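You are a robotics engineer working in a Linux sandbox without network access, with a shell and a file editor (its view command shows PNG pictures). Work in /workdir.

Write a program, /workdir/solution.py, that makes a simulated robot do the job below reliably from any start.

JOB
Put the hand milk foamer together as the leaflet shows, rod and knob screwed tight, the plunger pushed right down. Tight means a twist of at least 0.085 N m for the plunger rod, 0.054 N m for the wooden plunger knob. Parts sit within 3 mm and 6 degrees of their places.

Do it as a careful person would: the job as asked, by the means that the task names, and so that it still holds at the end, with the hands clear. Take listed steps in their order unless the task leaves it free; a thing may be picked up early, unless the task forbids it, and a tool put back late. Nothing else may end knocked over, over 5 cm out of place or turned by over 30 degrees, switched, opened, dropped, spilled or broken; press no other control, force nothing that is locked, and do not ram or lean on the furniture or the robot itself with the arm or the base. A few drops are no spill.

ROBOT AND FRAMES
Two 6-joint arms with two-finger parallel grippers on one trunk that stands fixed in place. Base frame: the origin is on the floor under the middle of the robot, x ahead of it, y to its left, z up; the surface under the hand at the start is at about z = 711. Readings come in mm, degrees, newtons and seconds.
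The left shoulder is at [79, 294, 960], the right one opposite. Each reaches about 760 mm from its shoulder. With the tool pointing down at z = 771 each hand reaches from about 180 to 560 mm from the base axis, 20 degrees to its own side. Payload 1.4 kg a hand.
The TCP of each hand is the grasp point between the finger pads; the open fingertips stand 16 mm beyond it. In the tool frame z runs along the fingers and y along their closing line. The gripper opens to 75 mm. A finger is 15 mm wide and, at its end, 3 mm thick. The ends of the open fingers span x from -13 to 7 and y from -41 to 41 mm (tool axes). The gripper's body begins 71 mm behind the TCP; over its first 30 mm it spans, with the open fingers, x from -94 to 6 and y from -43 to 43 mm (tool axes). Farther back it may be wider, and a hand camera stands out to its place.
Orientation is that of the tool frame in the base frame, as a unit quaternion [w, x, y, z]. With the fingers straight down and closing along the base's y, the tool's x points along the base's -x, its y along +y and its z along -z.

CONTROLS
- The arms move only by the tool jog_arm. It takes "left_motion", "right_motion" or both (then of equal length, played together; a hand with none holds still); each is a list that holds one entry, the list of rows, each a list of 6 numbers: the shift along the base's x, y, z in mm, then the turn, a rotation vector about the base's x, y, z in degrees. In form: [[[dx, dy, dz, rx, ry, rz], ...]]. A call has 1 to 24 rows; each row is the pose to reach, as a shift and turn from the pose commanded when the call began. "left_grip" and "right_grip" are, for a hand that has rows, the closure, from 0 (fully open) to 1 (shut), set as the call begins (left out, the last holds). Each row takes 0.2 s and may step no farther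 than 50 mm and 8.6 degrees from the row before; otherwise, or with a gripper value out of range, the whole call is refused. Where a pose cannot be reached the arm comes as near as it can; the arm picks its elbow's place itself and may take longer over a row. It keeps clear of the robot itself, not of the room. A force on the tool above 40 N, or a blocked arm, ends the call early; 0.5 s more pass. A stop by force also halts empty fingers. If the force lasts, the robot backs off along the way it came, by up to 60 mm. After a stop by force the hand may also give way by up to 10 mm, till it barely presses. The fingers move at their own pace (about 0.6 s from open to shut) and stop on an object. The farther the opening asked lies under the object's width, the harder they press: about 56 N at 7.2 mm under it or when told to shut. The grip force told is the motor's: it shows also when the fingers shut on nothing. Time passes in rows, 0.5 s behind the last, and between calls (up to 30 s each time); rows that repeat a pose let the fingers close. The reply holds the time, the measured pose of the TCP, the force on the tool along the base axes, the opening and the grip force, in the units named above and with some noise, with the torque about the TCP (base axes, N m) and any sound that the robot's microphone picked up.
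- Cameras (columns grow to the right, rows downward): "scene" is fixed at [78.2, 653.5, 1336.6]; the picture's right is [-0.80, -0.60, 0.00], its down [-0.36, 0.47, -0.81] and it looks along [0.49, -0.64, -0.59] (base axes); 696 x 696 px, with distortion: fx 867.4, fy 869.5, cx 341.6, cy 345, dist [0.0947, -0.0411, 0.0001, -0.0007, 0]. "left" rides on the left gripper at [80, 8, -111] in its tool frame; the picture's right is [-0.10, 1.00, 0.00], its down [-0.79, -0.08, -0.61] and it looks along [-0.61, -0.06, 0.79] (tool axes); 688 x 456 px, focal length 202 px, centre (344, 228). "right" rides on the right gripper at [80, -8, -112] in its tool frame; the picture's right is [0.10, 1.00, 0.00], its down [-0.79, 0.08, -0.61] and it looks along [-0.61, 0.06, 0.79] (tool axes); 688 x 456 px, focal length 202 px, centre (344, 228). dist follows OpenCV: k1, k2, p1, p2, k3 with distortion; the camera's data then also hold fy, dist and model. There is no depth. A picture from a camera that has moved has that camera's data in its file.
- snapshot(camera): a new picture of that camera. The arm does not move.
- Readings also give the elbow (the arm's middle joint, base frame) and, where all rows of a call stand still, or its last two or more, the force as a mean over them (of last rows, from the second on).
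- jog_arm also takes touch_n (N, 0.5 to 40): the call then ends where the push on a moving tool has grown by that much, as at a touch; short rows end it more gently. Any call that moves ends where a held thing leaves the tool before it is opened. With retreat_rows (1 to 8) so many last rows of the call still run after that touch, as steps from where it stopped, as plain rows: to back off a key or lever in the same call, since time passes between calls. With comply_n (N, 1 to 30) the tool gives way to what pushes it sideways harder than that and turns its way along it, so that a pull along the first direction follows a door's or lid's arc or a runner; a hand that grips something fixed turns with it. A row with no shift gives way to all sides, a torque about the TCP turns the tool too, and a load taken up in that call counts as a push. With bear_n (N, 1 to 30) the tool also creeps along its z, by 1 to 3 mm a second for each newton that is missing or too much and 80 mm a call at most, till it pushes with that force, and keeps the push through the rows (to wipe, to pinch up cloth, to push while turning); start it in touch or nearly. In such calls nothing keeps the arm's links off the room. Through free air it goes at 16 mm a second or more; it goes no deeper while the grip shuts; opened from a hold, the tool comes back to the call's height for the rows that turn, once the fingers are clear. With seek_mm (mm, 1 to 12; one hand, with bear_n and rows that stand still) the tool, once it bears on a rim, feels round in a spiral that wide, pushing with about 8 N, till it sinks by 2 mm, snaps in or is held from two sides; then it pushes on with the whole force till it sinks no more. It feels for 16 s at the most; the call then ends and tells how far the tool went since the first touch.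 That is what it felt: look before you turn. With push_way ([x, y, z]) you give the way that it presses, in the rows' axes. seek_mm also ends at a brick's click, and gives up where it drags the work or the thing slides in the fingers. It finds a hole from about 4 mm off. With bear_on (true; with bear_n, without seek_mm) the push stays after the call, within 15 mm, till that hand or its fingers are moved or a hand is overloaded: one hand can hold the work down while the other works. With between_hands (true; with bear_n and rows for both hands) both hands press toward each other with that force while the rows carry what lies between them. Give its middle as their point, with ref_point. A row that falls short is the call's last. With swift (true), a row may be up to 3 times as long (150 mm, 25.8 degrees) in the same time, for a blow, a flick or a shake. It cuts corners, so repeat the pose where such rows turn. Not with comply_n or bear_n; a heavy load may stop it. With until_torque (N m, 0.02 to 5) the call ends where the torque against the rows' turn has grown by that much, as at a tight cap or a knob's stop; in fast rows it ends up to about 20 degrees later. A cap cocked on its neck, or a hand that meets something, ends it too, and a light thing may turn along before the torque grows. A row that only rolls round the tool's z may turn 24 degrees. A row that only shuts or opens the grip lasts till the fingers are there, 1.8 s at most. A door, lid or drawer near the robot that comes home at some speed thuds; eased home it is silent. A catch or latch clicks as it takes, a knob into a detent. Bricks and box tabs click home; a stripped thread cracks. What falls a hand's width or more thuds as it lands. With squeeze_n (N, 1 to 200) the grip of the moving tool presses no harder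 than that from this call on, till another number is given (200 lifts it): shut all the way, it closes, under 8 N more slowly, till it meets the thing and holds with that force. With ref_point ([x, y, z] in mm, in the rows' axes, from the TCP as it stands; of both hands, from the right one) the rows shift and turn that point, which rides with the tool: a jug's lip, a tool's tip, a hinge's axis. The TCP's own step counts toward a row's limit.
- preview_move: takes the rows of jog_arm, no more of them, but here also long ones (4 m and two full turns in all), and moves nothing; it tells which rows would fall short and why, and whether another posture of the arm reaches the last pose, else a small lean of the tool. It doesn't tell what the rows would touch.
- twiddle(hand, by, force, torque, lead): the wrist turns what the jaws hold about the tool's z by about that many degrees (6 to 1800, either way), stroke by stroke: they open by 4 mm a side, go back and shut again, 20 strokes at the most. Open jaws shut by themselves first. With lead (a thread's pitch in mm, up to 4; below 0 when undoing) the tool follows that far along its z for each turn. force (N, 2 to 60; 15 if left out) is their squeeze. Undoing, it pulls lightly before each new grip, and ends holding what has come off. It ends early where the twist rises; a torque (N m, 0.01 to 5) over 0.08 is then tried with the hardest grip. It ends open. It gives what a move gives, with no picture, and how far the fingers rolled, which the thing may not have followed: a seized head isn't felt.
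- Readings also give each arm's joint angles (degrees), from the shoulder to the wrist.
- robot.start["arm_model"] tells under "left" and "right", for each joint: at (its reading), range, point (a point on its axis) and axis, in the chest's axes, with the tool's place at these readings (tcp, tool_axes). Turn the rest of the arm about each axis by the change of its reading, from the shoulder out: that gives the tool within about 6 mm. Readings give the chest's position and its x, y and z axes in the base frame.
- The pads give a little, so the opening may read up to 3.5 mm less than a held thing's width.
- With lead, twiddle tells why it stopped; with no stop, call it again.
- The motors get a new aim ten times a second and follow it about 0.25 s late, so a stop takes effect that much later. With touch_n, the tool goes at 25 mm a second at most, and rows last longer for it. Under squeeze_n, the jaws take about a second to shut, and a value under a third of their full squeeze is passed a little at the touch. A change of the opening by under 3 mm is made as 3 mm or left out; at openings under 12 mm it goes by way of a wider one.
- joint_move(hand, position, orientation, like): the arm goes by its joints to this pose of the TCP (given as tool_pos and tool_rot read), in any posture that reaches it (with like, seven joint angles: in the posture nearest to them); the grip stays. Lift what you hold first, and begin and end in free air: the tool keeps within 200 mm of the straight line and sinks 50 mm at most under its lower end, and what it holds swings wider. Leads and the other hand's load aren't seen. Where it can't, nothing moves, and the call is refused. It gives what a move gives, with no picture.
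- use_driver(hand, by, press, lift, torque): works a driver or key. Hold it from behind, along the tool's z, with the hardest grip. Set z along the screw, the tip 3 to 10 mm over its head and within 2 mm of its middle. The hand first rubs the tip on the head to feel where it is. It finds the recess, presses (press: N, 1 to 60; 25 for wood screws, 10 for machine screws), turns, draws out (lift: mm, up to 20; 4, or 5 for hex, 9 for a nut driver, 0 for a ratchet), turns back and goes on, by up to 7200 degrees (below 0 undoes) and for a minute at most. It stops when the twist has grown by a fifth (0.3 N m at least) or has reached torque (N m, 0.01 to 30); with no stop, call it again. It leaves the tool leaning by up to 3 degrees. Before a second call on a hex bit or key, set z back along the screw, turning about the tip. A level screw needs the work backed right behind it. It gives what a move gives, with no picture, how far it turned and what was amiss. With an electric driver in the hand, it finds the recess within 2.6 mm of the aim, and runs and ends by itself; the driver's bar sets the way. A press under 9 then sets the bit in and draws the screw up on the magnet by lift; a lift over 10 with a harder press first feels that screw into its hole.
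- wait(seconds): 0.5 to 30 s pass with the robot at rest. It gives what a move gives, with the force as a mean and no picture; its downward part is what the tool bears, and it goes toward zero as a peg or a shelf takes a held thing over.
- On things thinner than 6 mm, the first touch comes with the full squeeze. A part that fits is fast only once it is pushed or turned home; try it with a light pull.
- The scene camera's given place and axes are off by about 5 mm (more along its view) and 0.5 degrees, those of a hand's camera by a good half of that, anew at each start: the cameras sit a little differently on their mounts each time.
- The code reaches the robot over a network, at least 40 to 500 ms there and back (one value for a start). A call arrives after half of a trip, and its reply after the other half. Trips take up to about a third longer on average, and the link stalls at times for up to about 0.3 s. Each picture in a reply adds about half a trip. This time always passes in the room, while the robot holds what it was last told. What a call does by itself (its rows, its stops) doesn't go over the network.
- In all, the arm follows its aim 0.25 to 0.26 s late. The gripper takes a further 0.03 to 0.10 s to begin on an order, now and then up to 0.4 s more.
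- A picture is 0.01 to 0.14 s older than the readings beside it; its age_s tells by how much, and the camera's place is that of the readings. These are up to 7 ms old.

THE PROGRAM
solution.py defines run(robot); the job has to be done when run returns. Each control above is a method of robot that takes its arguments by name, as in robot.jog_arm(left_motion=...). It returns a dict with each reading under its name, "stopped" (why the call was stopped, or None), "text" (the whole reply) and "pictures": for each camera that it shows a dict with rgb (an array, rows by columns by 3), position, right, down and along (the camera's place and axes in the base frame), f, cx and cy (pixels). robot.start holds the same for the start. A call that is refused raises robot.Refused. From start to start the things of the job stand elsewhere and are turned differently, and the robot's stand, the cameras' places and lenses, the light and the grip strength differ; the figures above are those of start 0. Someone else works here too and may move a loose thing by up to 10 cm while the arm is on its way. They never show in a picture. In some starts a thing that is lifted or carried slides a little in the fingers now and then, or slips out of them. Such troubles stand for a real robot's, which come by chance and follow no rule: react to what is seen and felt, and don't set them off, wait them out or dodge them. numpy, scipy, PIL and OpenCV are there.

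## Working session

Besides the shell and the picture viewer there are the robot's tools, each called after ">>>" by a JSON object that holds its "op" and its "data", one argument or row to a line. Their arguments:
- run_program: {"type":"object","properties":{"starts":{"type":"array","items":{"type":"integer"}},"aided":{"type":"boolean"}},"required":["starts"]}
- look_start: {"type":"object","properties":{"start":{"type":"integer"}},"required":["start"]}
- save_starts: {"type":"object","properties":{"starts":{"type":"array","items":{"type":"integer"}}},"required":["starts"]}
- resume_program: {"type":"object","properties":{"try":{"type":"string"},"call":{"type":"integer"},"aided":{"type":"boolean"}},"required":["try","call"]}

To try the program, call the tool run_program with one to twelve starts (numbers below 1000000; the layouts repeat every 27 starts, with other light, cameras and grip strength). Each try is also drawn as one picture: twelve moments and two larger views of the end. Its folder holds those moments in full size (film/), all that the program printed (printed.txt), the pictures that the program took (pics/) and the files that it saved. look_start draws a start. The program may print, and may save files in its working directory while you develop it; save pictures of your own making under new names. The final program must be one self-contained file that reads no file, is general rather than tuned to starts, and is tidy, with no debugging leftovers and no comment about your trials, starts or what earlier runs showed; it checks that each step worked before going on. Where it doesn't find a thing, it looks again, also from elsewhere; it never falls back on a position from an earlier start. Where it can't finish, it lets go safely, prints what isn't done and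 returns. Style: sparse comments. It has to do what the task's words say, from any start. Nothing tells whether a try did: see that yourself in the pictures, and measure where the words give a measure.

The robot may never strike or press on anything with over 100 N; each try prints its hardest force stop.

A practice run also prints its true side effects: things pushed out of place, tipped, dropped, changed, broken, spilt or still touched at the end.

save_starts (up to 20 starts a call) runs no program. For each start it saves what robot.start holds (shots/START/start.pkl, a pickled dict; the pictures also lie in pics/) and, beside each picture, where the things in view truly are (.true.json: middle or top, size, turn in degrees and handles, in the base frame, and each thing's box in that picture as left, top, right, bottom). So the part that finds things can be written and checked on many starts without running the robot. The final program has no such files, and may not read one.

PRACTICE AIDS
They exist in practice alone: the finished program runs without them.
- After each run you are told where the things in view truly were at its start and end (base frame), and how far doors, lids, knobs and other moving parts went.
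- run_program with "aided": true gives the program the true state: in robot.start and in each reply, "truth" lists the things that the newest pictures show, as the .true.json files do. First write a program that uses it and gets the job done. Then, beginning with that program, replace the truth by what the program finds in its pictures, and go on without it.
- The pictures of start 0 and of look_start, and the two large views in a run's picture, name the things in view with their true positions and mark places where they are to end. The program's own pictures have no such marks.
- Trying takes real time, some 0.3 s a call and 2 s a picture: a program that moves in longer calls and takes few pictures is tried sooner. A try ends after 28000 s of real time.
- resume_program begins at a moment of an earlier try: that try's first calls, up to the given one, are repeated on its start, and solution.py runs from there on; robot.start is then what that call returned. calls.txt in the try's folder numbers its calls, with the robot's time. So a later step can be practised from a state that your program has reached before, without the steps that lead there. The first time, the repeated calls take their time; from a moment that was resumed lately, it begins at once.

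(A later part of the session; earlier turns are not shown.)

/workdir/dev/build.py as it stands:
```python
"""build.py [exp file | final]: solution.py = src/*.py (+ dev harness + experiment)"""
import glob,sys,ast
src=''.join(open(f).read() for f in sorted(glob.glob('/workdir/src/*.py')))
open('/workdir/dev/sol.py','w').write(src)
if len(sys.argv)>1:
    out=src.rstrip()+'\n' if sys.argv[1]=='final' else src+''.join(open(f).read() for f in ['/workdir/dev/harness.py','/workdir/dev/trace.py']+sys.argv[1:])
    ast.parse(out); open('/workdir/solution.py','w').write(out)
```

```bash
cd /workdir && cat src/d_world.py
```

```text
# ---------------------------------------------------------------- the table and what is on it

FOUND, SURE = 0.42, 0.56
SEEN = 0.12
MARGIN_LOADED, MARGIN_EMPTY = 18.0, 40.0
ALOFT = 930.0
FINGER_SKIN = np.array([[5 + a * (back - 5), b * thick * (1 - 0.4 * a), z]
                        for z, back, thick in ((16, -7, 3), (6, -16, 4.5), (-6, -25, 7), (-18, -32, 10), (-30, -40, 15),
                                               (-42, -48, 20), (-54, -75, 25), (-64, -94, 25))
                        for a in (0, 0.33, 0.67, 1) for b in (0, 1)])
PALM_SKIN = np.vstack([box_points(np.linspace(-94, 6, 8), np.linspace(-46, 46, 7), (-62, -96)),
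                       box_points((-74, -44, -14), (-30, 0, 30), (-125, -160, -200)),
                       box_points((10, 30, 50), (-10, 10), (-114,)),
                       box_points((68, 96), (-20, 0, 20), (-104, -130))])


class World:
    def __init__(self, robot):
        self.robot, self.belief = robot, Belief()
        self.arms = [Arm(robot, self.belief, side) for side in ('left', 'right')]
        self.left, self.right = self.arms
        self.things = {name: Body(self.belief, name, shape) for name, shape in SHAPES.items()}
        self.fixtures = {'trunk': (Block([-200, -450, 820], [150, 450, 920]), np.eye(4))}
        self.front, self.back, self.left_end = 300.0, 740.0, 460.0

    def __getitem__(self, name):
        return self.things[name]

    def present(self):
        return [b for b in self.things.values() if b.known and b.root().known]

    def group(self, body):
        return [b for b in self.present() if b.rides_on(body)]

    def gaps(self, body, spots):
        """The room left round a thing if it stood at each of these spots."""
        solids = [(b.shape, b.pose()) for b in self.present() if not b.rides_on(body)] + list(self.fixtures.values())
        return np.min([np.full(len(spots), 500.0)] + [shape.distance(carry(inverse(T), spots + h * UP))
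                       for shape, T in solids for h in (5, 25, 60)], 0) - body.shape.radius

    def calibrate(self, arm, pictures):
        """Finds how the camera truly sits on the hand, from the fingers in several pictures laid over each other."""
        blend = Picture({'rgb': np.mean([p.rgb for p in pictures], 0), 'f': pictures[0].f,
                         'cx': pictures[0].centre[0] + 0.5, 'cy': pictures[0].centre[1] + 0.5})
        rows = carry_rows(inverse(arm.told_mount), finger_outline(arm.width))
        e = blend.match(rows, np.zeros(3), np.diag(np.square([3, 3, 3, 0.25, 0.25, 0.25])))[0]
        arm.mount = arm.told_mount @ inverse(frame(e[:3], rot(e[3:])))

    def take_room(self, arm, picture):
        def doubt():
            J = arm.jacobian(np.zeros(3))[3:]
            return J, J @ self.belief.P @ J.T

        J, S = doubt()
        R = arm.camera()[:3, :3]
        turn, noise = picture.room_turn(R, S)
        if turn @ np.linalg.solve(S + noise, turn) > 20:
            return
        H, R = np.linalg.inv(noise), rot(turn) @ R
        if norm(turn) > 1:
            self.belief.update(J, H, H @ turn, narrow=False)
        self.belief.update(doubt()[0], H, H @ rotvec(R @ arm.camera()[:3, :3].T))

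    def snap(self, arm, picture=None):
        """Takes a picture, or one taken at the present posture, and works out the camera's pose for it."""
        picture = picture or arm.picture()
        self.take_room(arm, picture)
        picture.camera = arm.camera()
        return picture

    @staticmethod
    def unhidden(rows, eye, solids):
        for shape, T in solids:
            X, spot = carry(inverse(T), rows[:, :3]), carry(inverse(T), eye)
            ray, middle = unit(X - spot), shape.height / 2 * UP - spot
            near = norm(np.cross(ray, middle), axis=1) < np.hypot(shape.radius, shape.height / 2)
            if near.any():
                near[near] = shape.hides(X[near], spot)
                rows = rows[~near]
        return rows

    def edges_of(self, body, camera, picture):
        """The edges of a thing that the picture should show, in the camera's frame, and their share of all."""
        T = body.pose()
        eye = carry(inverse(T), camera[:3, 3])
        rows = carry_rows(T, body.shape.outline(eye, max(0.8, 2 * norm(eye - body.shape.height / 2 * UP) / picture.f)))
        solids = [(b.shape, b.pose()) for b in self.present() if b is not body and not b.shape.clear]
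        shown = self.unhidden(rows[picture.shows(carry(inverse(camera), rows[:, :3]))], camera[:3, 3], solids)
        return carry_rows(inverse(camera), shown), len(shown) / max(len(rows), 1)

    def template(self, picture, bodies, move, screens=()):
        """The edges and coloured dots of some things after a move, in the camera's frame; none from behind glass."""
        eye, edges, dots = picture.camera[:3, 3], [], []
        solids = [(b.shape, move @ b.pose()) for b in bodies] + [(b.shape, b.pose()) for b in screens]
        for i, (shape, T) in enumerate(solids[:len(bodies)]):
            spot, others = carry(inverse(T), eye), solids[:i] + solids[i + 1:]
            rows = shape.outline(spot, np.clip(3 * norm(spot) / picture.f, 2, shape.radius / 2 + 2))
            rows[:, 6] = np.where(rows[:, 6] < 0, 2, shape.clear)
            # Glass is known by its printed lines from near by, and by its tint from afar.
            lined = shape.clear and norm(spot - shape.height / 2 * UP) < 200
            edges.append(self.unhidden(carry_rows(T, rows[lined | (rows[:, 6] < 2)]), eye, others))
            dots.append(self.unhidden(carry_rows(T, shape.patches(spot)[:0 if lined else None]), eye, others))
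        edges, dots = (carry_rows(inverse(picture.camera), np.vstack(rows)) for rows in (edges, dots))
        return edges[::1 + len(edges) // 200], dots

    def mask(self, picture, body, *fixtures):
        """The pixels in which a thing on the table is not confused with others."""
        solids = [(b.shape, b.pose()) for b in self.present()
                  if not b.rides_on(body) and (b.parent or not b.shape.clear)] + list(fixtures)
        drums = [carry(inverse(picture.camera) @ T, drum) for shape, T in solids for drum in shape.skin()]
        return picture.without(X for X in drums if X[:, 2].min() > 20)

    def rate(self, picture, body, move, shifts, free):
        """How well a thing, with all that is on it, would fit if it were moved and then shifted by each of shifts."""
        edges, dots = self.template(picture, self.group(body), move)
        return picture.rate(edges, dots, shifts @ picture.camera[:3, :3], free)

    def compare(self, picture, bodies, shift):
        """The scores of the edges that show only if these things have stayed, and only if they have shifted."""
        screens = [b for b in self.present() if b not in bodies]
        cases = [self.template(picture, bodies, move, screens)[0] for move in (np.eye(4), frame(shift))]
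        span, scores = np.arange(-2, 2.1, 0.5), []
        for edges, rival in (cases, cases[::-1]):
            apart = norm(picture.project(edges[:, None, :3]) - picture.project(rival[:, :3]), axis=2)
            edges = edges[apart.min(1, initial=9) > 3]
            scores.append(picture.rate(edges, np.zeros((0, 7)), box_points(span, span, [0]), picture.free)[0].max())
        return scores

    @staticmethod
    def rate_foot(picture, rod, shifts):
        """How well the rod's foot fits at each shift, by its outline and by the gleam on its shoulder."""
        T, shifts = inverse(picture.camera) @ rod.pose(), shifts @ picture.camera[:3, :3]
        eye = inverse(T)[:3, 3]
        rows = rod.shape.outline(eye, 1.0) * [1, 1, 1, 1, 1, 1, 0]
        score = picture.rate(carry_rows(T, rows[rows[:, 2] < 31]), np.zeros((0, 7)), shifts, picture.free)[0]
        az = np.arctan2(eye[1], eye[0]) + np.linspace(-1, 1, 15)
        arcs = [carry(T, np.c_[r * np.cos(az), r * np.sin(az), 0 * az + z]) for r, z in ((7, 24), (5.3, 29), (3.1, 35))]
        side, shoulder, shaft = (sample(picture.soft, picture.project(X + shifts[:, None])).mean(2) for X in arcs)
        return score + 0.35 * np.tanh(np.maximum(shoulder - np.maximum(side, shaft), 0).mean(1) / 28)

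    def follow_slide(self, picture, body):
        """Takes in how far a held thing has slid down between the fingers."""
        tool, top = body.parent.pose(), max(b.point(b.shape.height)[2] for b in self.group(body))
        drops = np.arange(-3, np.clip(top - carry(tool, 16 * UP)[2], 6, 34), 0.6)
        shifts = box_points(drops, (-0.8, 0, 0.8), [0])[:, :2] @ np.array([-body.pose()[:3, 2], tool[:3, 1]])
        score = (self.rate_foot(picture, body, shifts) if body.name == 'rod'
                 else self.rate(picture, body, np.eye(4), shifts, picture.free)[0])
        seen = picture.project(carry(inverse(picture.camera), body.point() + np.vstack([np.zeros(3), shifts])))
        if score.max() > max(2 * SEEN, 1.2 * score[norm(seen[1:] - seen[0], axis=1) < 1.5].max()):
            body.move(frame(shifts[score.argmax()]))
            body.loosen([0.5, 0.5, 1, 0, 0.5, 0])

    def track(self, arm, picture, body):
        """Looks for a thing round its believed pose, as it may slide in the fingers or be dragged on the table.
        Gives the score there, or None if it is out of view."""
        if body.parent:
            tool, span, free = body.parent.pose(), np.arange(-12, 12.1, 1.2), picture.free
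            shifts, pivot = box_points(span, [0], span) @ tool[:3, :3].T, carry(tool, [0, 0, 10])
            angles = np.arange(-36, 37, 3.0)
            moves = [turned(np.eye(4), rot(angle * tool[:3, 1]), pivot) for angle in angles]
        else:
            span, free = np.arange(-16, 16.1), self.mask(picture, body)
            shifts, angles, moves = box_points(span, span, [0]), np.zeros(1), [np.eye(4)]
        score, shown = np.moveaxis([self.rate(picture, body, move, shifts, free) for move in moves], 1, 0)
        far = np.hypot(norm(shifts, axis=1), angles[:, None] / 2)
        if shown.flat[far.argmin()] < (0.25 if body.name == 'rod' else 0.15):
            return None
        i, j = np.unravel_index(np.argmax(score * (1 - far / 150)), score.shape)
        here = score[far < 1.8].max()
        if score[i, j] > max(SEEN, 1.15 * here):
            before, move = self.agreement(arm, picture, body), shifted(moves[i], shifts[j])
            doubts = self.belief.P.copy()
            body.move(move)
            body.loosen([1.5, 1.5, 1.5, 1, 2, 1] if body.parent else [1, 1, 0, 0, 0, 0])
            if self.agreement(arm, picture, body) >= before + (0.1 + abs(angles[i]) / 80 if body.parent else 0):
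                return score[i, j]
            body.move(inverse(move))
            self.belief.P = doubts
        return here

    def agreement(self, arm, picture, body):
        return sum(self.measure(arm, picture, b, learn=False) or 0 for b in self.group(body))

    def measure(self, arm, picture, body, learn=True):
        """Fits one thing in a picture. Gives the share of its edges that were found, or None if it is out of view."""
        camera, middle = arm.camera(), body.point(body.shape.height / 2)
        rows, visible = self.edges_of(body, camera, picture)
        if len(rows) < 14 or visible < 0.2:
            return None
        J = np.kron(np.eye(2), camera[:3, :3].T) @ (body.jacobian(middle) - arm.jacobian(middle))
        S = J @ self.belief.P @ J.T
        e, H, g, share = picture.match(rows, carry(inverse(camera), middle), S, body.shape.clear)
        if e @ (g - H @ e) > 30:
            share = min(share, 0.3)
        if learn and share > FOUND:
            # A held thing looks the same in every picture, so further ones add little.
            weight = 1 / (1 + body.root().repeats) ** 2 if body.rides_on(arm) else 1
            self.belief.update(J, weight * H, weight * g)
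        return share

    def look(self, arm, *restless, picture=None, carried=False):
        """Takes a picture into the filter, and notes for each thing how well it was where it is believed to be."""
        picture = self.snap(arm, picture)
        for body in restless:
            if carried:
                self.follow_slide(picture, body)
            body.score = self.track(arm, picture, body)
        shown = {b: len(self.edges_of(b, picture.camera, picture)[0]) for b in self.present()
                 if norm(b.point() - picture.camera[:3, 3]) < 480}
        for body in self.things.values():
            body.match = None
        # Glass and the shiny rod mislead most easily, so they come last.
        order = {b: (b.shape.clear, b.name == 'rod', np.trace(b.doubt(arm)[:3, :3]) / count)
                 for b, count in shown.items() if count}
        for body in sorted(order, key=order.get):
            body.match = self.measure(arm, picture, body)
        for body in shown:
            body.repeats += body.parent is arm and self.match(body) > FOUND
        picture.camera = arm.camera()
        return picture

    def match(self, body):
        """How well a thing, or anything on it, was seen in the last picture."""
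        return max((b.match or 0 for b in self.group(body)), default=0)

    def clearance(self, arm, poses, width=None, ignore=(), between=()):
        """The least gap for each tool pose between the hand, with what it holds, and everything else."""
        poses = np.array(poses).reshape(-1, 4, 4)
        fingers = np.vstack(both_fingers(FINGER_SKIN, arm.width if width is None else width))
        tool = inverse(arm.pose())
        held = [carry(tool @ b.pose(), drum) for b in self.group(arm) for drum in b.shape.skin()]
        skin = np.vstack([PALM_SKIN, fingers] + held)
        X = np.einsum('nij,kj->nki', poses[:, :3, :3], skin) + poses[:, None, :3, 3]
        gap = X[:, :len(PALM_SKIN), 2].min(1) - TABLE
        wrist, along = poses[:, :3] @ [-44, 0, -166, 1], poses[:, :3, 2]
        out = unit((wrist - arm.shoulder) * [1, 1, 0])
        knuckle = wrist - 74 * unit(out * np.sum(out * along, 1, keepdims=True) + UP * along)
        solids = [(b.shape, b.pose(), b in between) for b in self.present() if not b.rides_on(arm) and b not in ignore]
        for shape, T, gripped in solids + [(shape, T, False) for shape, T in self.fixtures.values()]:
            for joint in (wrist, knuckle, knuckle - 80 * out):
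                gap = np.minimum(gap, shape.distance(carry(inverse(T), joint)) - 42)
            Y = X[:, :len(PALM_SKIN)] if gripped else X
            gap = np.minimum(gap, shape.distance(carry(inverse(T), Y.reshape(-1, 3))).reshape(len(Y), -1).min(1))
        return gap

    def raised(self, arm, T, z):
        """The pose T lifted to the height z, and drawn in toward the shoulder as far as the reach demands."""
        inward = unit((arm.shoulder - T[:3, 3]) * [1, 1, 0])
        for pull in range(0, 160, 15):
            via = shifted(T, max(z - T[2, 3], 0) * UP + pull * inward)
            if arm.solve(via, 1) is not None:
                return via
        return None

    def inside(self, points):
        """How far points lie within the table's front and left edges."""
        return np.minimum(points[..., 0] - self.front, self.left_end - points[..., 1])

    def route(self, arm, start, T, z, lane):
        """Joint waypoints up from start to the height z, across (drawn in to x = lane) and down to T."""
        rising = z > start[2, 3] + 1
        a, b = self.raised(arm, start, z) if rising else start, self.raised(arm, T, z)
        if a is None or b is None:
            return None
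        up, down, last = arm.line(a, start, 20) if rising else [arm.q], arm.line(T, b, 20), arm.solve(b)
        if up is None or down is None or last is None:
            return None
        low, high = sorted([a[:3, 3], b[:3, 3]], key=lambda point: point[2])
        turns = []
        for q in np.linspace(up[-1], last, 2 + int(abs(last[0] - up[-1][0]) / 7)):
            via = arm.pose(q)
            out = (via[:3, 3] - arm.shoulder) * [1, 1, 0]
            via = shifted(via, out * min(max((lane - arm.shoulder[0]) / out[0], 270 / norm(out)) - 1, 0))
            if self.group(arm):
                via[2, 3] = np.clip(high[2] + 130 - 1.2 * norm((via[:3, 3] - high)[:2]), low[2], high[2])
            turns.append(arm.solve(via, 0.3))
        return up, [up[-1], *(q for q in turns if q is not None), last], down

    def plan(self, arm, T, floor=TABLE, width=None):
        """Joint waypoints to the true pose T by the lowest clear way above the floor, or None.
        A load is kept over the table where that can be done."""
        start, best, margin = arm.pose(), (-np.inf, None), MARGIN_LOADED if self.group(arm) else MARGIN_EMPTY
        ends = np.minimum(self.clearance(arm, [start, T], width) - 3, MARGIN_LOADED)
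        low, high = sorted([start[2, 3], T[2, 3]])
        heights = np.arange(max(low, floor), max(high + 80, TABLE + 330), 24)
        for z, lane in itertools.product(heights, self.front + np.array([500, 80, 35, -30, -100])):
            route = self.route(arm, start, T, z, lane)
            if route is None:
                continue
            up, turns, down = route
            across = [arm.pose(q) for a, b in zip(turns, turns[1:])
                      for q in np.linspace(a, b, int(np.abs((b - a) * [4, 3, 3, 2, 2, 1]).max() / 6) + 2)[1:]]
            along = np.cumsum(norm(np.diff([P[:3, 3] for P in across[:1] + across], axis=0), axis=1) + 1)
            need = np.minimum(margin, np.minimum(ends[0] + along / 3, ends[1] + (along[-1] - along) / 3))
            poses = np.array([arm.pose(q) for q in up] + across + [arm.pose(q) for q in down])
            gap = self.clearance(arm, poses, width)
            spare = np.min(gap - np.r_[[ends[0]] * len(up), need, [ends[1]] * len(down)])
            for load in self.group(arm)[:1]:
                inside = self.inside((poses @ inverse(start) @ load.pose())[:, :3, 3])
                spare = min(spare, 0) + min(inside.min() + 8 - min(30, inside[0], inside[-1]), 0) / 20
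            if spare > best[0] and gap.min() > min(4, *ends) and gap[len(up):-len(down)].min() > 2:
                best = spare, up + turns[1:] + down
            if spare >= 0:
                break
        return best[1]

    def go(self, arm, path, width=None):
        if not arm.follow(path, width=width):
            raise Trouble(f'the {arm.side} hand was stopped on its way')

    def travel(self, arm, T, floor=TABLE, width=None):
        path = self.plan(arm, T, floor, width) or floor > TABLE and self.plan(arm, T, TABLE, width)
        if not path:
            raise Trouble(f'there is no clear way for the {arm.side} hand')
        self.go(arm, path, width)

    def park(self, arm):
        T = frame([290, 380 * arm.sign, 960], attitude(0, 10))
        if norm(arm.pose()[:3, 3] - T[:3, 3]) > 30:
            self.travel(arm, T, ALOFT)

    def make_room(self, arm):
        self.park(self.right if arm is self.left else self.left)

    def usable(self, arm, options, rises, **how):
        """Those of the options (merit, pose) that are in reach and clear over the range of rises, best first."""
        found = []
        for merit, T in options:
            joints = [arm.solve(shifted(T, rise * UP), 1) for rise in rises]
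            if all(q is not None for q in joints):
                room = min(np.min(np.minimum(q - LOWEST, HIGHEST - q)) for q in joints)
                found.append((merit + min(room, 25) / 3, T))
        if not found:
            return []
        heights = np.linspace(rises[0], rises[-1], 2 + int((rises[-1] - rises[0]) / 20))
        gaps = self.clearance(arm, [shifted(T, h * UP) for _, T in found for h in heights], **how)
        found = [(merit + min(gap, 20) / 2 - 2 * max(10 - gap, 0), T)
                 for (merit, T), gap in zip(found, gaps.reshape(len(found), -1).min(1)) if gap > 3]
        return sorted(found, key=lambda s: -s[0])

    def stances(self, arm, point, grip, rises, **how):
        """The usable poses that come of turning the pose grip, relative to an upright frame at point, each way."""
        ahead = np.arctan2(*(point - arm.shoulder)[1::-1]) / RAD + np.arctan2(*grip[:2, 1]) / RAD
        yaws = range(-120, 121, 10) if norm(point - arm.shoulder) < 800 else ()
        return self.usable(arm, [(-abs(yaw) / 40, frame(point, rot([0, 0, ahead + yaw])) @ grip) for yaw in yaws],
                           rises, **how)
```

```bash
cd /workdir && cp -r src src_r50 && python3 dev/build.py final && cp solution.py solution_r50.py && wc solution.py && tail -5 solution.py
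```

```text
  2123  13876 108769 solution.py
            break
    else:
        print('The foamer is put together.')
    if job.attempt(job.leave):
        print('The hands could not be taken clear.')
```

>>> {"op": "run_program", "data": {
  "starts": [224,225,226,227,228,229,230,231,232,233]
}}

```text
start 224: the program ran to its end; ended at 1077 s after 629 calls; force stops 0; side effects: none; picture: runs/050_start224/film.png
truly, at the start (base frame, mm): copper beaker holder middle [520.0, 152.0, 758.0], turned -153.0 degrees; foamer beaker middle [501.0, 298.0, 768.0], turned -171.0 degrees; plunger foot plate middle [407.0, 156.0, 729.0], turned -41.0 degrees; black mesh disc middle [383.0, 54.0, 735.0], turned -80.0 degrees; blue spacer middle [469.0, 58.0, 716.0], turned 48.0 degrees; red mesh disc middle [400.0, -37.0, 735.0], turned -80.0 degrees; copper foamer lid middle [391.0, 293.0, 724.0], turned 114.0 degrees; plunger rod middle [475.0, -7.0, 783.0], turned -82.0 degrees; wooden plunger knob middle [386.0, -133.0, 723.0], turned 153.0 degrees; disc rest middle [391.0, 9.0, 726.0], turned -80.0 degrees; pebble middle [524.0, -119.0, 798.0], turned -61.0 degrees; pebble middle [524.0, -142.0, 798.0], turned 42.0 degrees; pebble middle [538.0, -100.0, 797.0], turned -4.0 degrees; rod stand middle [475.0, -7.0, 722.0], turned -82.0 degrees; pebble middle [538.0, -160.0, 797.0], turned -70.0 degrees; bamboo plant middle [580.0, -137.0, 1018.0], turned -80.0 degrees
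truly, at the end (base frame, mm): copper beaker holder middle [416.0, 221.0, 758.0], turned -157.0 degrees; foamer beaker middle [431.0, 228.0, 773.0], turned 156.0 degrees; black mesh disc middle [431.0, 228.0, 732.0], turned 177.0 degrees; red mesh disc middle [431.0, 229.0, 747.0], turned 125.0 degrees; copper foamer lid middle [432.0, 228.0, 836.0], turned 128.0 degrees; plunger rod middle [432.0, 228.0, 816.0], turned 144.0 degrees; wooden plunger knob middle [432.0, 228.0, 887.0], turned -80.0 degrees; pebble middle [538.0, -160.0, 797.0], turned -70.0 degrees; pebble middle [524.0, -142.0, 798.0], turned 42.0 degrees; pebble middle [524.0, -119.0, 798.0], turned -61.0 degrees; bamboo plant middle [580.0, -137.0, 1018.0], turned -80.0 degrees; pebble middle [538.0, -100.0, 797.0], turned -4.0 degrees; pebble middle [560.0, -93.0, 798.0], turned -12.0 degrees; pebble middle [596.0, -119.0, 797.0], turned 15.0 degrees; pebble middle [582.0, -100.0, 798.0], turned -73.0 degrees
The foamer is put together.

start 225: the program ran to its end; ended at 1417 s after 752 calls; force stops 0; side effects: none; picture: runs/050_start225/film.png
truly, at the start (base frame, mm): copper beaker holder middle [560.0, 89.0, 758.0], turned -57.0 degrees; foamer beaker middle [597.0, 217.0, 768.0], turned -173.0 degrees; plunger foot plate middle [450.0, 76.0, 729.0], turned 5.0 degrees; black mesh disc middle [456.0, -78.0, 735.0], turned -90.0 degrees; blue spacer middle [397.0, 166.0, 716.0], turned -34.0 degrees; red mesh disc middle [456.0, -170.0, 735.0], turned -90.0 degrees; copper foamer lid middle [474.0, 223.0, 724.0], turned -80.0 degrees; plunger rod middle [585.0, -61.0, 783.0], turned -91.0 degrees; wooden plunger knob middle [450.0, -349.0, 723.0], turned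 130.0 degrees; disc rest middle [456.0, -124.0, 726.0], turned -90.0 degrees; pebble middle [574.0, -169.0, 798.0], turned -61.0 degrees; pebble middle [574.0, -192.0, 798.0], turned 42.0 degrees; pebble middle [588.0, -150.0, 797.0], turned -4.0 degrees; bamboo plant middle [630.0, -187.0, 1018.0], turned -80.0 degrees; pebble middle [588.0, -210.0, 797.0], turned -70.0 degrees; pebble middle [610.0, -143.0, 798.0], turned -12.0 degrees
truly, at the end (base frame, mm): copper beaker holder middle [408.0, -287.0, 758.0], turned -123.0 degrees; foamer beaker middle [417.0, -272.0, 774.0], turned 117.0 degrees; red mesh disc middle [417.0, -273.0, 747.0], turned -62.0 degrees; copper foamer lid middle [417.0, -272.0, 836.0], turned -144.0 degrees; plunger rod middle [417.0, -273.0, 816.0], turned -1.0 degrees; wooden plunger knob middle [417.0, -273.0, 887.0], turned -126.0 degrees; pebble middle [574.0, -192.0, 798.0], turned 42.0 degrees; pebble middle [588.0, -210.0, 797.0], turned -70.0 degrees; disc rest middle [455.0, -125.0, 726.0], turned -91.0 degrees; pebble middle [574.0, -169.0, 798.0], turned -61.0 degrees; pebble middle [610.0, -218.0, 797.0], turned -75.0 degrees; bamboo plant middle [630.0, -187.0, 1018.0], turned -80.0 degrees; pebble middle [588.0, -150.0, 797.0], turned -4.0 degrees; pebble middle [632.0, -210.0, 798.0], turned -47.0 degrees; pebble middle [610.0, -143.0, 798.0], turned -12.0 degrees; pebble middle [646.0, -192.0, 798.0], turned 54.0 degrees
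Setback: the plate has crept to the edge of the table
Setback: there was no room to turn the rod
The foamer is put together.

start 226: the program ran to its end; ended at 1355 s after 704 calls; force stops 0; side effects: none; picture: runs/050_start226/film.png
truly, at the start (base frame, mm): copper beaker holder middle [533.0, 55.0, 758.0], turned 88.0 degrees; foamer beaker middle [539.0, 181.0, 768.0], turned 62.0 degrees; plunger foot plate middle [405.0, 88.0, 729.0], turned -90.0 degrees; black mesh disc middle [410.0, 15.0, 735.0], turned -96.0 degrees; blue spacer middle [385.0, 143.0, 716.0], turned 59.0 degrees; red mesh disc middle [401.0, -77.0, 735.0], turned -96.0 degrees; copper foamer lid middle [430.0, 219.0, 724.0], turned 28.0 degrees; plunger rod middle [531.0, -51.0, 783.0], turned -73.0 degrees; wooden plunger knob middle [421.0, -179.0, 723.0], turned 63.0 degrees; disc rest middle [406.0, -31.0, 726.0], turned -96.0 degrees; pebble middle [524.0, -192.0, 798.0], turned 42.0 degrees; bamboo plant middle [580.0, -187.0, 1018.0], turned -80.0 degrees; pebble middle [560.0, -143.0, 798.0], turned -12.0 degrees; pebble middle [538.0, -210.0, 797.0], turned -70.0 degrees; pebble middle [582.0, -150.0, 798.0], turned -73.0 degrees; pebble middle [560.0, -218.0, 797.0], turned -75.0 degrees
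truly, at the end (base frame, mm): copper beaker holder middle [395.0, -320.0, 758.0], turned 40.0 degrees; foamer beaker middle [381.0, -331.0, 774.0], turned -1.0 degrees; black mesh disc middle [381.0, -331.0, 732.0], turned -75.0 degrees; red mesh disc middle [380.0, -331.0, 747.0], turned -79.0 degrees; copper foamer lid middle [381.0, -331.0, 836.0], turned 10.0 degrees; plunger rod middle [380.0, -331.0, 816.0], turned -7.0 degrees; wooden plunger knob middle [380.0, -331.0, 887.0], turned 119.0 degrees; pebble middle [524.0, -192.0, 798.0], turned 42.0 degrees; pebble middle [538.0, -210.0, 797.0], turned -70.0 degrees; pebble middle [560.0, -218.0, 797.0], turned -75.0 degrees; pebble middle [524.0, -169.0, 798.0], turned -61.0 degrees; bamboo plant middle [580.0, -187.0, 1018.0], turned -80.0 degrees; pebble middle [582.0, -210.0, 798.0], turned -47.0 degrees; pebble middle [538.0, -150.0, 797.0], turned -4.0 degrees; pebble middle [596.0, -192.0, 798.0], turned 54.0 degrees; pebble middle [560.0, -143.0, 798.0], turned -12.0 degrees
The foamer is put together.

start 227: the program ran to its end; ended at 1356 s after 727 calls; force stops 0; side effects: none; picture: runs/050_start227/film.png
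truly, at the start (base frame, mm): copper beaker holder middle [542.0, 257.0, 758.0], turned -151.0 degrees; foamer beaker middle [654.0, 352.0, 768.0], turned -11.0 degrees; plunger foot plate middle [605.0, 144.0, 729.0], turned 164.0 degrees; black mesh disc middle [484.0, 62.0, 735.0], turned -91.0 degrees; blue spacer middle [486.0, 161.0, 716.0], turned -50.0 degrees; red mesh disc middle [483.0, -30.0, 735.0], turned -91.0 degrees; copper foamer lid middle [534.0, 366.0, 724.0], turned -169.0 degrees; plunger rod middle [584.0, 41.0, 783.0], turned -93.0 degrees; wooden plunger knob middle [497.0, -169.0, 723.0], turned 122.0 degrees; disc rest middle [484.0, 16.0, 726.0], turned -91.0 degrees; rod stand middle [584.0, 41.0, 722.0], turned -93.0 degrees
truly, at the end (base frame, mm): copper beaker holder middle [479.0, 245.0, 758.0], turned -85.0 degrees; foamer beaker middle [477.0, 262.0, 774.0], turned -43.0 degrees; red mesh disc middle [477.0, 261.0, 747.0], turned 48.0 degrees; copper foamer lid middle [477.0, 262.0, 836.0], turned 178.0 degrees; plunger rod middle [478.0, 261.0, 816.0], turned 70.0 degrees; wooden plunger knob middle [478.0, 261.0, 887.0], turned -106.0 degrees
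Setback: the beaker is not where it was
The foamer is put together.

start 228: the program ran to its end; ended at 1274 s after 685 calls; force stops 0; side effects: none; picture: runs/050_start228/film.png
truly, at the start (base frame, mm): copper beaker holder middle [548.0, 99.0, 758.0], turned 92.0 degrees; foamer beaker middle [518.0, 278.0, 768.0], turned 143.0 degrees; plunger foot plate middle [431.0, 136.0, 729.0], turned 7.0 degrees; black mesh disc middle [421.0, 38.0, 735.0], turned -91.0 degrees; blue spacer middle [371.0, 118.0, 716.0], turned 58.0 degrees; red mesh disc middle [419.0, -54.0, 735.0], turned -91.0 degrees; copper foamer lid middle [420.0, 254.0, 724.0], turned 8.0 degrees; plunger rod middle [497.0, 1.0, 783.0], turned -107.0 degrees; wooden plunger knob middle [411.0, -119.0, 723.0], turned -36.0 degrees; disc rest middle [420.0, -8.0, 726.0], turned -91.0 degrees; pebble middle [524.0, -119.0, 798.0], turned -61.0 degrees; pebble middle [524.0, -142.0, 798.0], turned 42.0 degrees; pebble middle [538.0, -100.0, 797.0], turned -4.0 degrees; bamboo plant middle [580.0, -137.0, 1018.0], turned -80.0 degrees; pebble middle [538.0, -160.0, 797.0], turned -70.0 degrees; pebble middle [560.0, -93.0, 798.0], turned -12.0 degrees
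truly, at the end (base frame, mm): copper beaker holder middle [393.0, -228.0, 758.0], turned 30.0 degrees; foamer beaker middle [378.0, -236.0, 774.0], turned 62.0 degrees; black mesh disc middle [377.0, -237.0, 732.0], turned -56.0 degrees; red mesh disc middle [377.0, -236.0, 747.0], turned -47.0 degrees; copper foamer lid middle [377.0, -236.0, 836.0], turned -10.0 degrees; plunger rod middle [377.0, -236.0, 816.0], turned -44.0 degrees; wooden plunger knob middle [377.0, -236.0, 887.0], turned -55.0 degrees; pebble middle [538.0, -160.0, 797.0], turned -70.0 degrees; pebble middle [524.0, -142.0, 798.0], turned 42.0 degrees; pebble middle [560.0, -168.0, 797.0], turned -75.0 degrees; pebble middle [524.0, -119.0, 798.0], turned -61.0 degrees; bamboo plant middle [580.0, -137.0, 1018.0], turned -80.0 degrees; pebble middle [582.0, -160.0, 798.0], turned -47.0 degrees; pebble middle [538.0, -100.0, 797.0], turned -4.0 degrees; pebble middle [596.0, -142.0, 798.0], turned 54.0 degrees; pebble middle [560.0, -93.0, 798.0], turned -12.0 degrees
The foamer is put together.

start 229: the program ran to its end; ended at 1503 s after 681 calls; force stops 0; side effects: none; picture: runs/050_start229/film.png
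truly, at the start (base frame, mm): copper beaker holder middle [564.0, 43.0, 758.0], turned 128.0 degrees; foamer beaker middle [597.0, 165.0, 768.0], turned -113.0 degrees; plunger foot plate middle [453.0, 99.0, 729.0], turned -70.0 degrees; black mesh disc middle [446.0, -127.0, 735.0], turned -91.0 degrees; blue spacer middle [389.0, -37.0, 716.0], turned 132.0 degrees; red mesh disc middle [444.0, -219.0, 735.0], turned -91.0 degrees; copper foamer lid middle [451.0, 193.0, 724.0], turned 92.0 degrees; plunger rod middle [523.0, -64.0, 783.0], turned -111.0 degrees; wooden plunger knob middle [514.0, -379.0, 723.0], turned -89.0 degrees; disc rest middle [445.0, -173.0, 726.0], turned -91.0 degrees; pebble middle [574.0, -219.0, 798.0], turned -61.0 degrees; pebble middle [574.0, -242.0, 798.0], turned 42.0 degrees; pebble middle [588.0, -200.0, 797.0], turned -4.0 degrees; rod stand middle [523.0, -64.0, 722.0], turned -111.0 degrees; bamboo plant middle [630.0, -237.0, 1018.0], turned -80.0 degrees; pebble middle [588.0, -260.0, 797.0], turned -70.0 degrees
truly, at the end (base frame, mm): copper beaker holder middle [425.0, -320.0, 758.0], turned 72.0 degrees; foamer beaker middle [419.0, -337.0, 774.0], turned -154.0 degrees; plunger foot plate middle [419.0, -338.0, 739.0], turned 69.0 degrees; black mesh disc middle [418.0, -338.0, 732.0], turned -72.0 degrees; blue spacer middle [418.0, -338.0, 740.0], turned -167.0 degrees; red mesh disc middle [418.0, -337.0, 747.0], turned -88.0 degrees; copper foamer lid middle [419.0, -337.0, 836.0], turned 16.0 degrees; plunger rod middle [419.0, -338.0, 816.0], turned -41.0 degrees; wooden plunger knob middle [419.0, -338.0, 887.0], turned -66.0 degrees; disc rest middle [445.0, -173.0, 726.0], turned -92.0 degrees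; pebble middle [574.0, -242.0, 798.0], turned 42.0 degrees; pebble middle [588.0, -260.0, 797.0], turned -70.0 degrees; pebble middle [574.0, -219.0, 798.0], turned -61.0 degrees; pebble middle [610.0, -268.0, 797.0], turned -75.0 degrees; bamboo plant middle [630.0, -237.0, 1018.0], turned -80.0 degrees; pebble middle [588.0, -200.0, 797.0], turned -4.0 degrees
The foamer is put together.

start 230: the program ran to its end; ended at 1194 s after 685 calls; force stops 0; side effects: none; picture: runs/050_start230/film.png
truly, at the start (base frame, mm): copper beaker holder middle [563.0, -23.0, 758.0], turned -176.0 degrees; foamer beaker middle [445.0, 202.0, 768.0], turned 57.0 degrees; plunger foot plate middle [441.0, 41.0, 729.0], turned 85.0 degrees; black mesh disc middle [426.0, -94.0, 735.0], turned -92.0 degrees; blue spacer middle [558.0, 200.0, 716.0], turned -3.0 degrees; red mesh disc middle [423.0, -186.0, 735.0], turned -92.0 degrees; copper foamer lid middle [558.0, 101.0, 724.0], turned 174.0 degrees; plunger rod middle [561.0, -109.0, 783.0], turned -87.0 degrees; wooden plunger knob middle [478.0, -310.0, 723.0], turned 108.0 degrees; disc rest middle [424.0, -140.0, 726.0], turned -92.0 degrees; pebble middle [574.0, -219.0, 798.0], turned -61.0 degrees; pebble middle [574.0, -242.0, 798.0], turned 42.0 degrees; pebble middle [588.0, -200.0, 797.0], turned -4.0 degrees; bamboo plant middle [630.0, -237.0, 1018.0], turned -80.0 degrees; pebble middle [588.0, -260.0, 797.0], turned -70.0 degrees; pebble middle [610.0, -193.0, 798.0], turned -12.0 degrees
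truly, at the end (base frame, mm): copper beaker holder middle [426.0, -400.0, 758.0], turned 89.0 degrees; foamer beaker middle [425.0, -417.0, 773.0], turned -45.0 degrees; red mesh disc middle [424.0, -417.0, 747.0], turned -62.0 degrees; copper foamer lid middle [426.0, -417.0, 836.0], turned 111.0 degrees; plunger rod middle [425.0, -418.0, 816.0], turned 54.0 degrees; wooden plunger knob middle [425.0, -418.0, 887.0], turned 174.0 degrees; pebble middle [574.0, -242.0, 798.0], turned 42.0 degrees; pebble middle [588.0, -260.0, 797.0], turned -70.0 degrees; pebble middle [574.0, -219.0, 798.0], turned -61.0 degrees; disc rest middle [424.0, -141.0, 726.0], turned -93.0 degrees; pebble middle [610.0, -268.0, 797.0], turned -75.0 degrees; bamboo plant middle [630.0, -237.0, 1018.0], turned -80.0 degrees; pebble middle [588.0, -200.0, 797.0], turned -4.0 degrees; pebble middle [610.0, -193.0, 798.0], turned -12.0 degrees; pebble middle [646.0, -242.0, 798.0], turned 54.0 degrees; pebble middle [632.0, -200.0, 798.0], turned -73.0 degrees
The foamer is put together.

start 231: the program ran to its end; ended at 1266 s after 652 calls; force stops 0; side effects: none; picture: runs/050_start231/film.png
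truly, at the start (base frame, mm): copper beaker holder middle [540.0, 30.0, 758.0], turned 81.0 degrees; foamer beaker middle [568.0, 203.0, 768.0], turned -88.0 degrees; plunger foot plate middle [434.0, 83.0, 729.0], turned -28.0 degrees; black mesh disc middle [459.0, -95.0, 735.0], turned -87.0 degrees; blue spacer middle [509.0, 185.0, 716.0], turned -141.0 degrees; red mesh disc middle [464.0, -187.0, 735.0], turned -87.0 degrees; copper foamer lid middle [424.0, 256.0, 724.0], turned -140.0 degrees; plunger rod middle [565.0, -62.0, 783.0], turned -90.0 degrees; wooden plunger knob middle [436.0, -291.0, 723.0], turned 68.0 degrees; disc rest middle [462.0, -141.0, 726.0], turned -87.0 degrees; pebble middle [574.0, -168.0, 798.0], turned -61.0 degrees; pebble middle [588.0, -150.0, 797.0], turned -4.0 degrees; pebble middle [574.0, -192.0, 798.0], turned 42.0 degrees; bamboo plant middle [630.0, -187.0, 1018.0], turned -80.0 degrees; pebble middle [610.0, -142.0, 798.0], turned -12.0 degrees; pebble middle [588.0, -210.0, 797.0], turned -70.0 degrees
truly, at the end (base frame, mm): copper beaker holder middle [433.0, -376.0, 758.0], turned 49.0 degrees; foamer beaker middle [420.0, -389.0, 774.0], turned -151.0 degrees; red mesh disc middle [420.0, -390.0, 747.0], turned -73.0 degrees; copper foamer lid middle [420.0, -389.0, 836.0], turned 148.0 degrees; plunger rod middle [420.0, -389.0, 816.0], turned -16.0 degrees; wooden plunger knob middle [420.0, -389.0, 887.0], turned 146.0 degrees; disc rest middle [462.0, -141.0, 726.0], turned -87.0 degrees; pebble middle [574.0, -168.0, 798.0], turned -61.0 degrees; bamboo plant middle [630.0, -187.0, 1018.0], turned -80.0 degrees; pebble middle [588.0, -150.0, 797.0], turned -4.0 degrees; pebble middle [632.0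, -210.0, 798.0], turned -47.0 degrees; pebble middle [610.0, -142.0, 798.0], turned -12.0 degrees; pebble middle [646.0, -192.0, 798.0], turned 54.0 degrees; pebble middle [632.0, -150.0, 798.0], turned -73.0 degrees; pebble middle [646.0, -168.0, 797.0], turned 15.0 degrees
Setback: the beaker is not where it was
The foamer is put together.

start 232: the program ran to its end; ended at 1175 s after 665 calls; force stops 0; side effects: none; picture: runs/050_start232/film.png
truly, at the start (base frame, mm): copper beaker holder middle [531.0, 51.0, 758.0], turned -125.0 degrees; foamer beaker middle [536.0, 227.0, 768.0], turned -63.0 degrees; plunger foot plate middle [417.0, 111.0, 729.0], turned 87.0 degrees; black mesh disc middle [399.0, -74.0, 735.0], turned -84.0 degrees; blue spacer middle [454.0, 164.0, 716.0], turned 105.0 degrees; red mesh disc middle [408.0, -166.0, 735.0], turned -84.0 degrees; copper foamer lid middle [409.0, 242.0, 724.0], turned -9.0 degrees; plunger rod middle [516.0, -57.0, 783.0], turned -77.0 degrees; wooden plunger knob middle [377.0, -270.0, 723.0], turned -25.0 degrees; disc rest middle [404.0, -120.0, 726.0], turned -84.0 degrees; pebble middle [524.0, -192.0, 798.0], turned 42.0 degrees; bamboo plant middle [580.0, -187.0, 1018.0], turned -80.0 degrees; pebble middle [560.0, -143.0, 798.0], turned -12.0 degrees; pebble middle [538.0, -210.0, 797.0], turned -70.0 degrees; rod stand middle [516.0, -57.0, 722.0], turned -77.0 degrees; pebble middle [582.0, -150.0, 798.0], turned -73.0 degrees
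truly, at the end (base frame, mm): copper beaker holder middle [364.0, 17.0, 758.0], turned -136.0 degrees; foamer beaker middle [377.0, 30.0, 774.0], turned -74.0 degrees; red mesh disc middle [376.0, 31.0, 747.0], turned -9.0 degrees; copper foamer lid middle [377.0, 31.0, 836.0], turned -50.0 degrees; plunger rod middle [377.0, 31.0, 816.0], turned 39.0 degrees; wooden plunger knob middle [377.0, 31.0, 887.0], turned 99.0 degrees; pebble middle [524.0, -192.0, 798.0], turned 42.0 degrees; pebble middle [538.0, -210.0, 797.0], turned -70.0 degrees; pebble middle [560.0, -218.0, 797.0], turned -75.0 degrees; pebble middle [524.0, -169.0, 798.0], turned -61.0 degrees; bamboo plant middle [580.0, -187.0, 1018.0], turned -80.0 degrees; disc rest middle [402.0, -121.0, 726.0], turned -84.0 degrees; pebble middle [582.0, -210.0, 798.0], turned -47.0 degrees; pebble middle [538.0, -150.0, 797.0], turned -4.0 degrees; pebble middle [560.0, -143.0, 798.0], turned -12.0 degrees; pebble middle [582.0, -150.0, 798.0], turned -73.0 degrees
The foamer is put together.

start 233: the program ran to its end; ended at 1104 s after 641 calls; force stops 0; side effects: none; picture: runs/050_start233/film.png
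truly, at the start (base frame, mm): copper beaker holder middle [574.0, -12.0, 758.0], turned -41.0 degrees; foamer beaker middle [591.0, 104.0, 768.0], turned -24.0 degrees; plunger foot plate middle [421.0, -24.0, 729.0], turned 98.0 degrees; black mesh disc middle [451.0, -105.0, 735.0], turned -92.0 degrees; blue spacer middle [480.0, 47.0, 716.0], turned -100.0 degrees; red mesh disc middle [447.0, -197.0, 735.0], turned -92.0 degrees; copper foamer lid middle [425.0, 143.0, 724.0], turned -115.0 degrees; plunger rod middle [565.0, -112.0, 783.0], turned -90.0 degrees; wooden plunger knob middle [454.0, -349.0, 723.0], turned -94.0 degrees; disc rest middle [449.0, -151.0, 726.0], turned -92.0 degrees; pebble middle [574.0, -219.0, 798.0], turned -61.0 degrees; pebble middle [574.0, -242.0, 798.0], turned 42.0 degrees; pebble middle [588.0, -200.0, 797.0], turned -4.0 degrees; pebble middle [588.0, -260.0, 797.0], turned -70.0 degrees; bamboo plant middle [630.0, -237.0, 1018.0], turned -80.0 degrees; pebble middle [610.0, -193.0, 798.0], turned -12.0 degrees
truly, at the end (base frame, mm): copper beaker holder middle [426.0, -435.0, 758.0], turned -66.0 degrees; foamer beaker middle [418.0, -419.0, 774.0], turned -105.0 degrees; plunger foot plate middle [418.0, -419.0, 739.0], turned 100.0 degrees; black mesh disc middle [417.0, -419.0, 732.0], turned -64.0 degrees; blue spacer middle [417.0, -419.0, 740.0], turned 1.0 degrees; red mesh disc middle [417.0, -419.0, 747.0], turned -48.0 degrees; copper foamer lid middle [418.0, -419.0, 836.0], turned 178.0 degrees; plunger rod middle [418.0, -419.0, 816.0], turned 3.0 degrees; wooden plunger knob middle [418.0, -419.0, 887.0], turned -29.0 degrees; pebble middle [574.0, -242.0, 798.0], turned 42.0 degrees; pebble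 middle [588.0, -260.0, 797.0], turned -70.0 degrees; pebble middle [574.0, -219.0, 798.0], turned -61.0 degrees; disc rest middle [449.0, -151.0, 726.0], turned -92.0 degrees; pebble middle [610.0, -268.0, 797.0], turned -75.0 degrees; bamboo plant middle [630.0, -237.0, 1018.0], turned -80.0 degrees; pebble middle [588.0, -200.0, 797.0], turned -4.0 degrees
The foamer is put together.
```

```bash
cd /workdir && ls runs/050_start224 && ls runs/050_start224/film && head -c 1500 runs/050_start224/calls.txt && echo ... && tail -n 12 runs/050_start224/calls.txt | cut -c1-260; cat runs/050_start224/printed.txt; python3 -c "
from PIL import Image
print(Image.open('runs/050_start224/film.png').size)"
```

```text
calls.txt
film
film.png
pics
printed.txt
solution.py
00_0s.png
01_30s.png
02_97s.png
03_128s.png
04_193s.png
05_249s.png
06_352s.png
07_438s.png
08_602s.png
09_751s.png
10_986s.png
11_1077s.png
1 5.4 s jog_arm
2 6.4 s jog_arm
3 9.8 s jog_arm
4 9.8 s snapshot
5 13.7 s jog_arm
6 13.7 s snapshot
7 17.8 s jog_arm
8 18.0 s snapshot
9 22.0 s jog_arm
10 26.2 s jog_arm
11 26.2 s snapshot
12 30.1 s jog_arm
13 30.1 s snapshot
14 34.2 s jog_arm
15 34.2 s snapshot
16 38.1 s jog_arm
17 69.4 s jog_arm
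18 70.7 s jog_arm
19 70.8 s snapshot
20 73.0 s jog_arm
21 73.1 s snapshot
22 75.2 s jog_arm
23 75.3 s snapshot
24 76.5 s jog_arm
25 78.8 s jog_arm
26 78.9 s snapshot
27 84.0 s jog_arm
28 84.0 s snapshot
29 86.5 s jog_arm
30 86.6 s snapshot
31 88.5 s jog_arm
32 88.6 s snapshot
33 90.5 s jog_arm
34 90.6 s snapshot
35 92.8 s jog_arm
36 94.7 s jog_arm
37 96.7 s jog_arm
38 98.7 s jog_arm
39 98.7 s snapshot
40 100.9 s jog_arm
41 101.8 s jog_arm
42 104.2 s jog_arm
43 104.2 s snapshot
44 111.0 s jog_arm
45 112.2 s jog_arm
46 112.2 s snapshot
47 114.4 s jog_arm
48 114.5 s snapshot
49 116.7 s jog_arm
50 116.7 s snapshot
51 118.9 s jog_arm
52 119.0 s snapshot
53 120.8 s jog_arm
54 123.1 s jog_arm
55 123.2 s snapshot
56 127.7 s jog_arm
57 127.7 s snapshot
58 128.1 s snapshot
59 131.1 s jog_arm
60 131.2 s snapshot
61 131.4 s snapshot
62 133.8 s jog_arm
63 133.9 s snapshot
64 136.1 s jog_arm
65 138.1 s jog_arm
66 140.1 s jog_arm
67 142.0 s jog_arm
68 142.2 s snapshot
69 144.4 s jog_arm
70 144.4 s snapshot
71 147.4 s jog_arm
72 147.5 s snapshot
73 147.8 s snapshot
74 149.3 s jog_arm
75 151.7 s jog_arm
76 151.7 s snapshot
77 163.2 s jog_arm
78 165.8 s jog_arm
79 165.9 s snapshot
80 168.0 s jog_arm
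...
618 1056.6 s jog_arm
619 1058.4 s jog_arm
620 1060.1 s jog_arm
621 1061.1 s jog_arm
622 1064.3 s jog_arm
623 1064.3 s snapshot
624 1066.2 s jog_arm
625 1067.0 s jog_arm
626 1069.3 s jog_arm
627 1069.4 s snapshot
628 1075.2 s jog_arm
629 1077.0 s jog_arm
The foamer is put together.
(1280, 1000)
```

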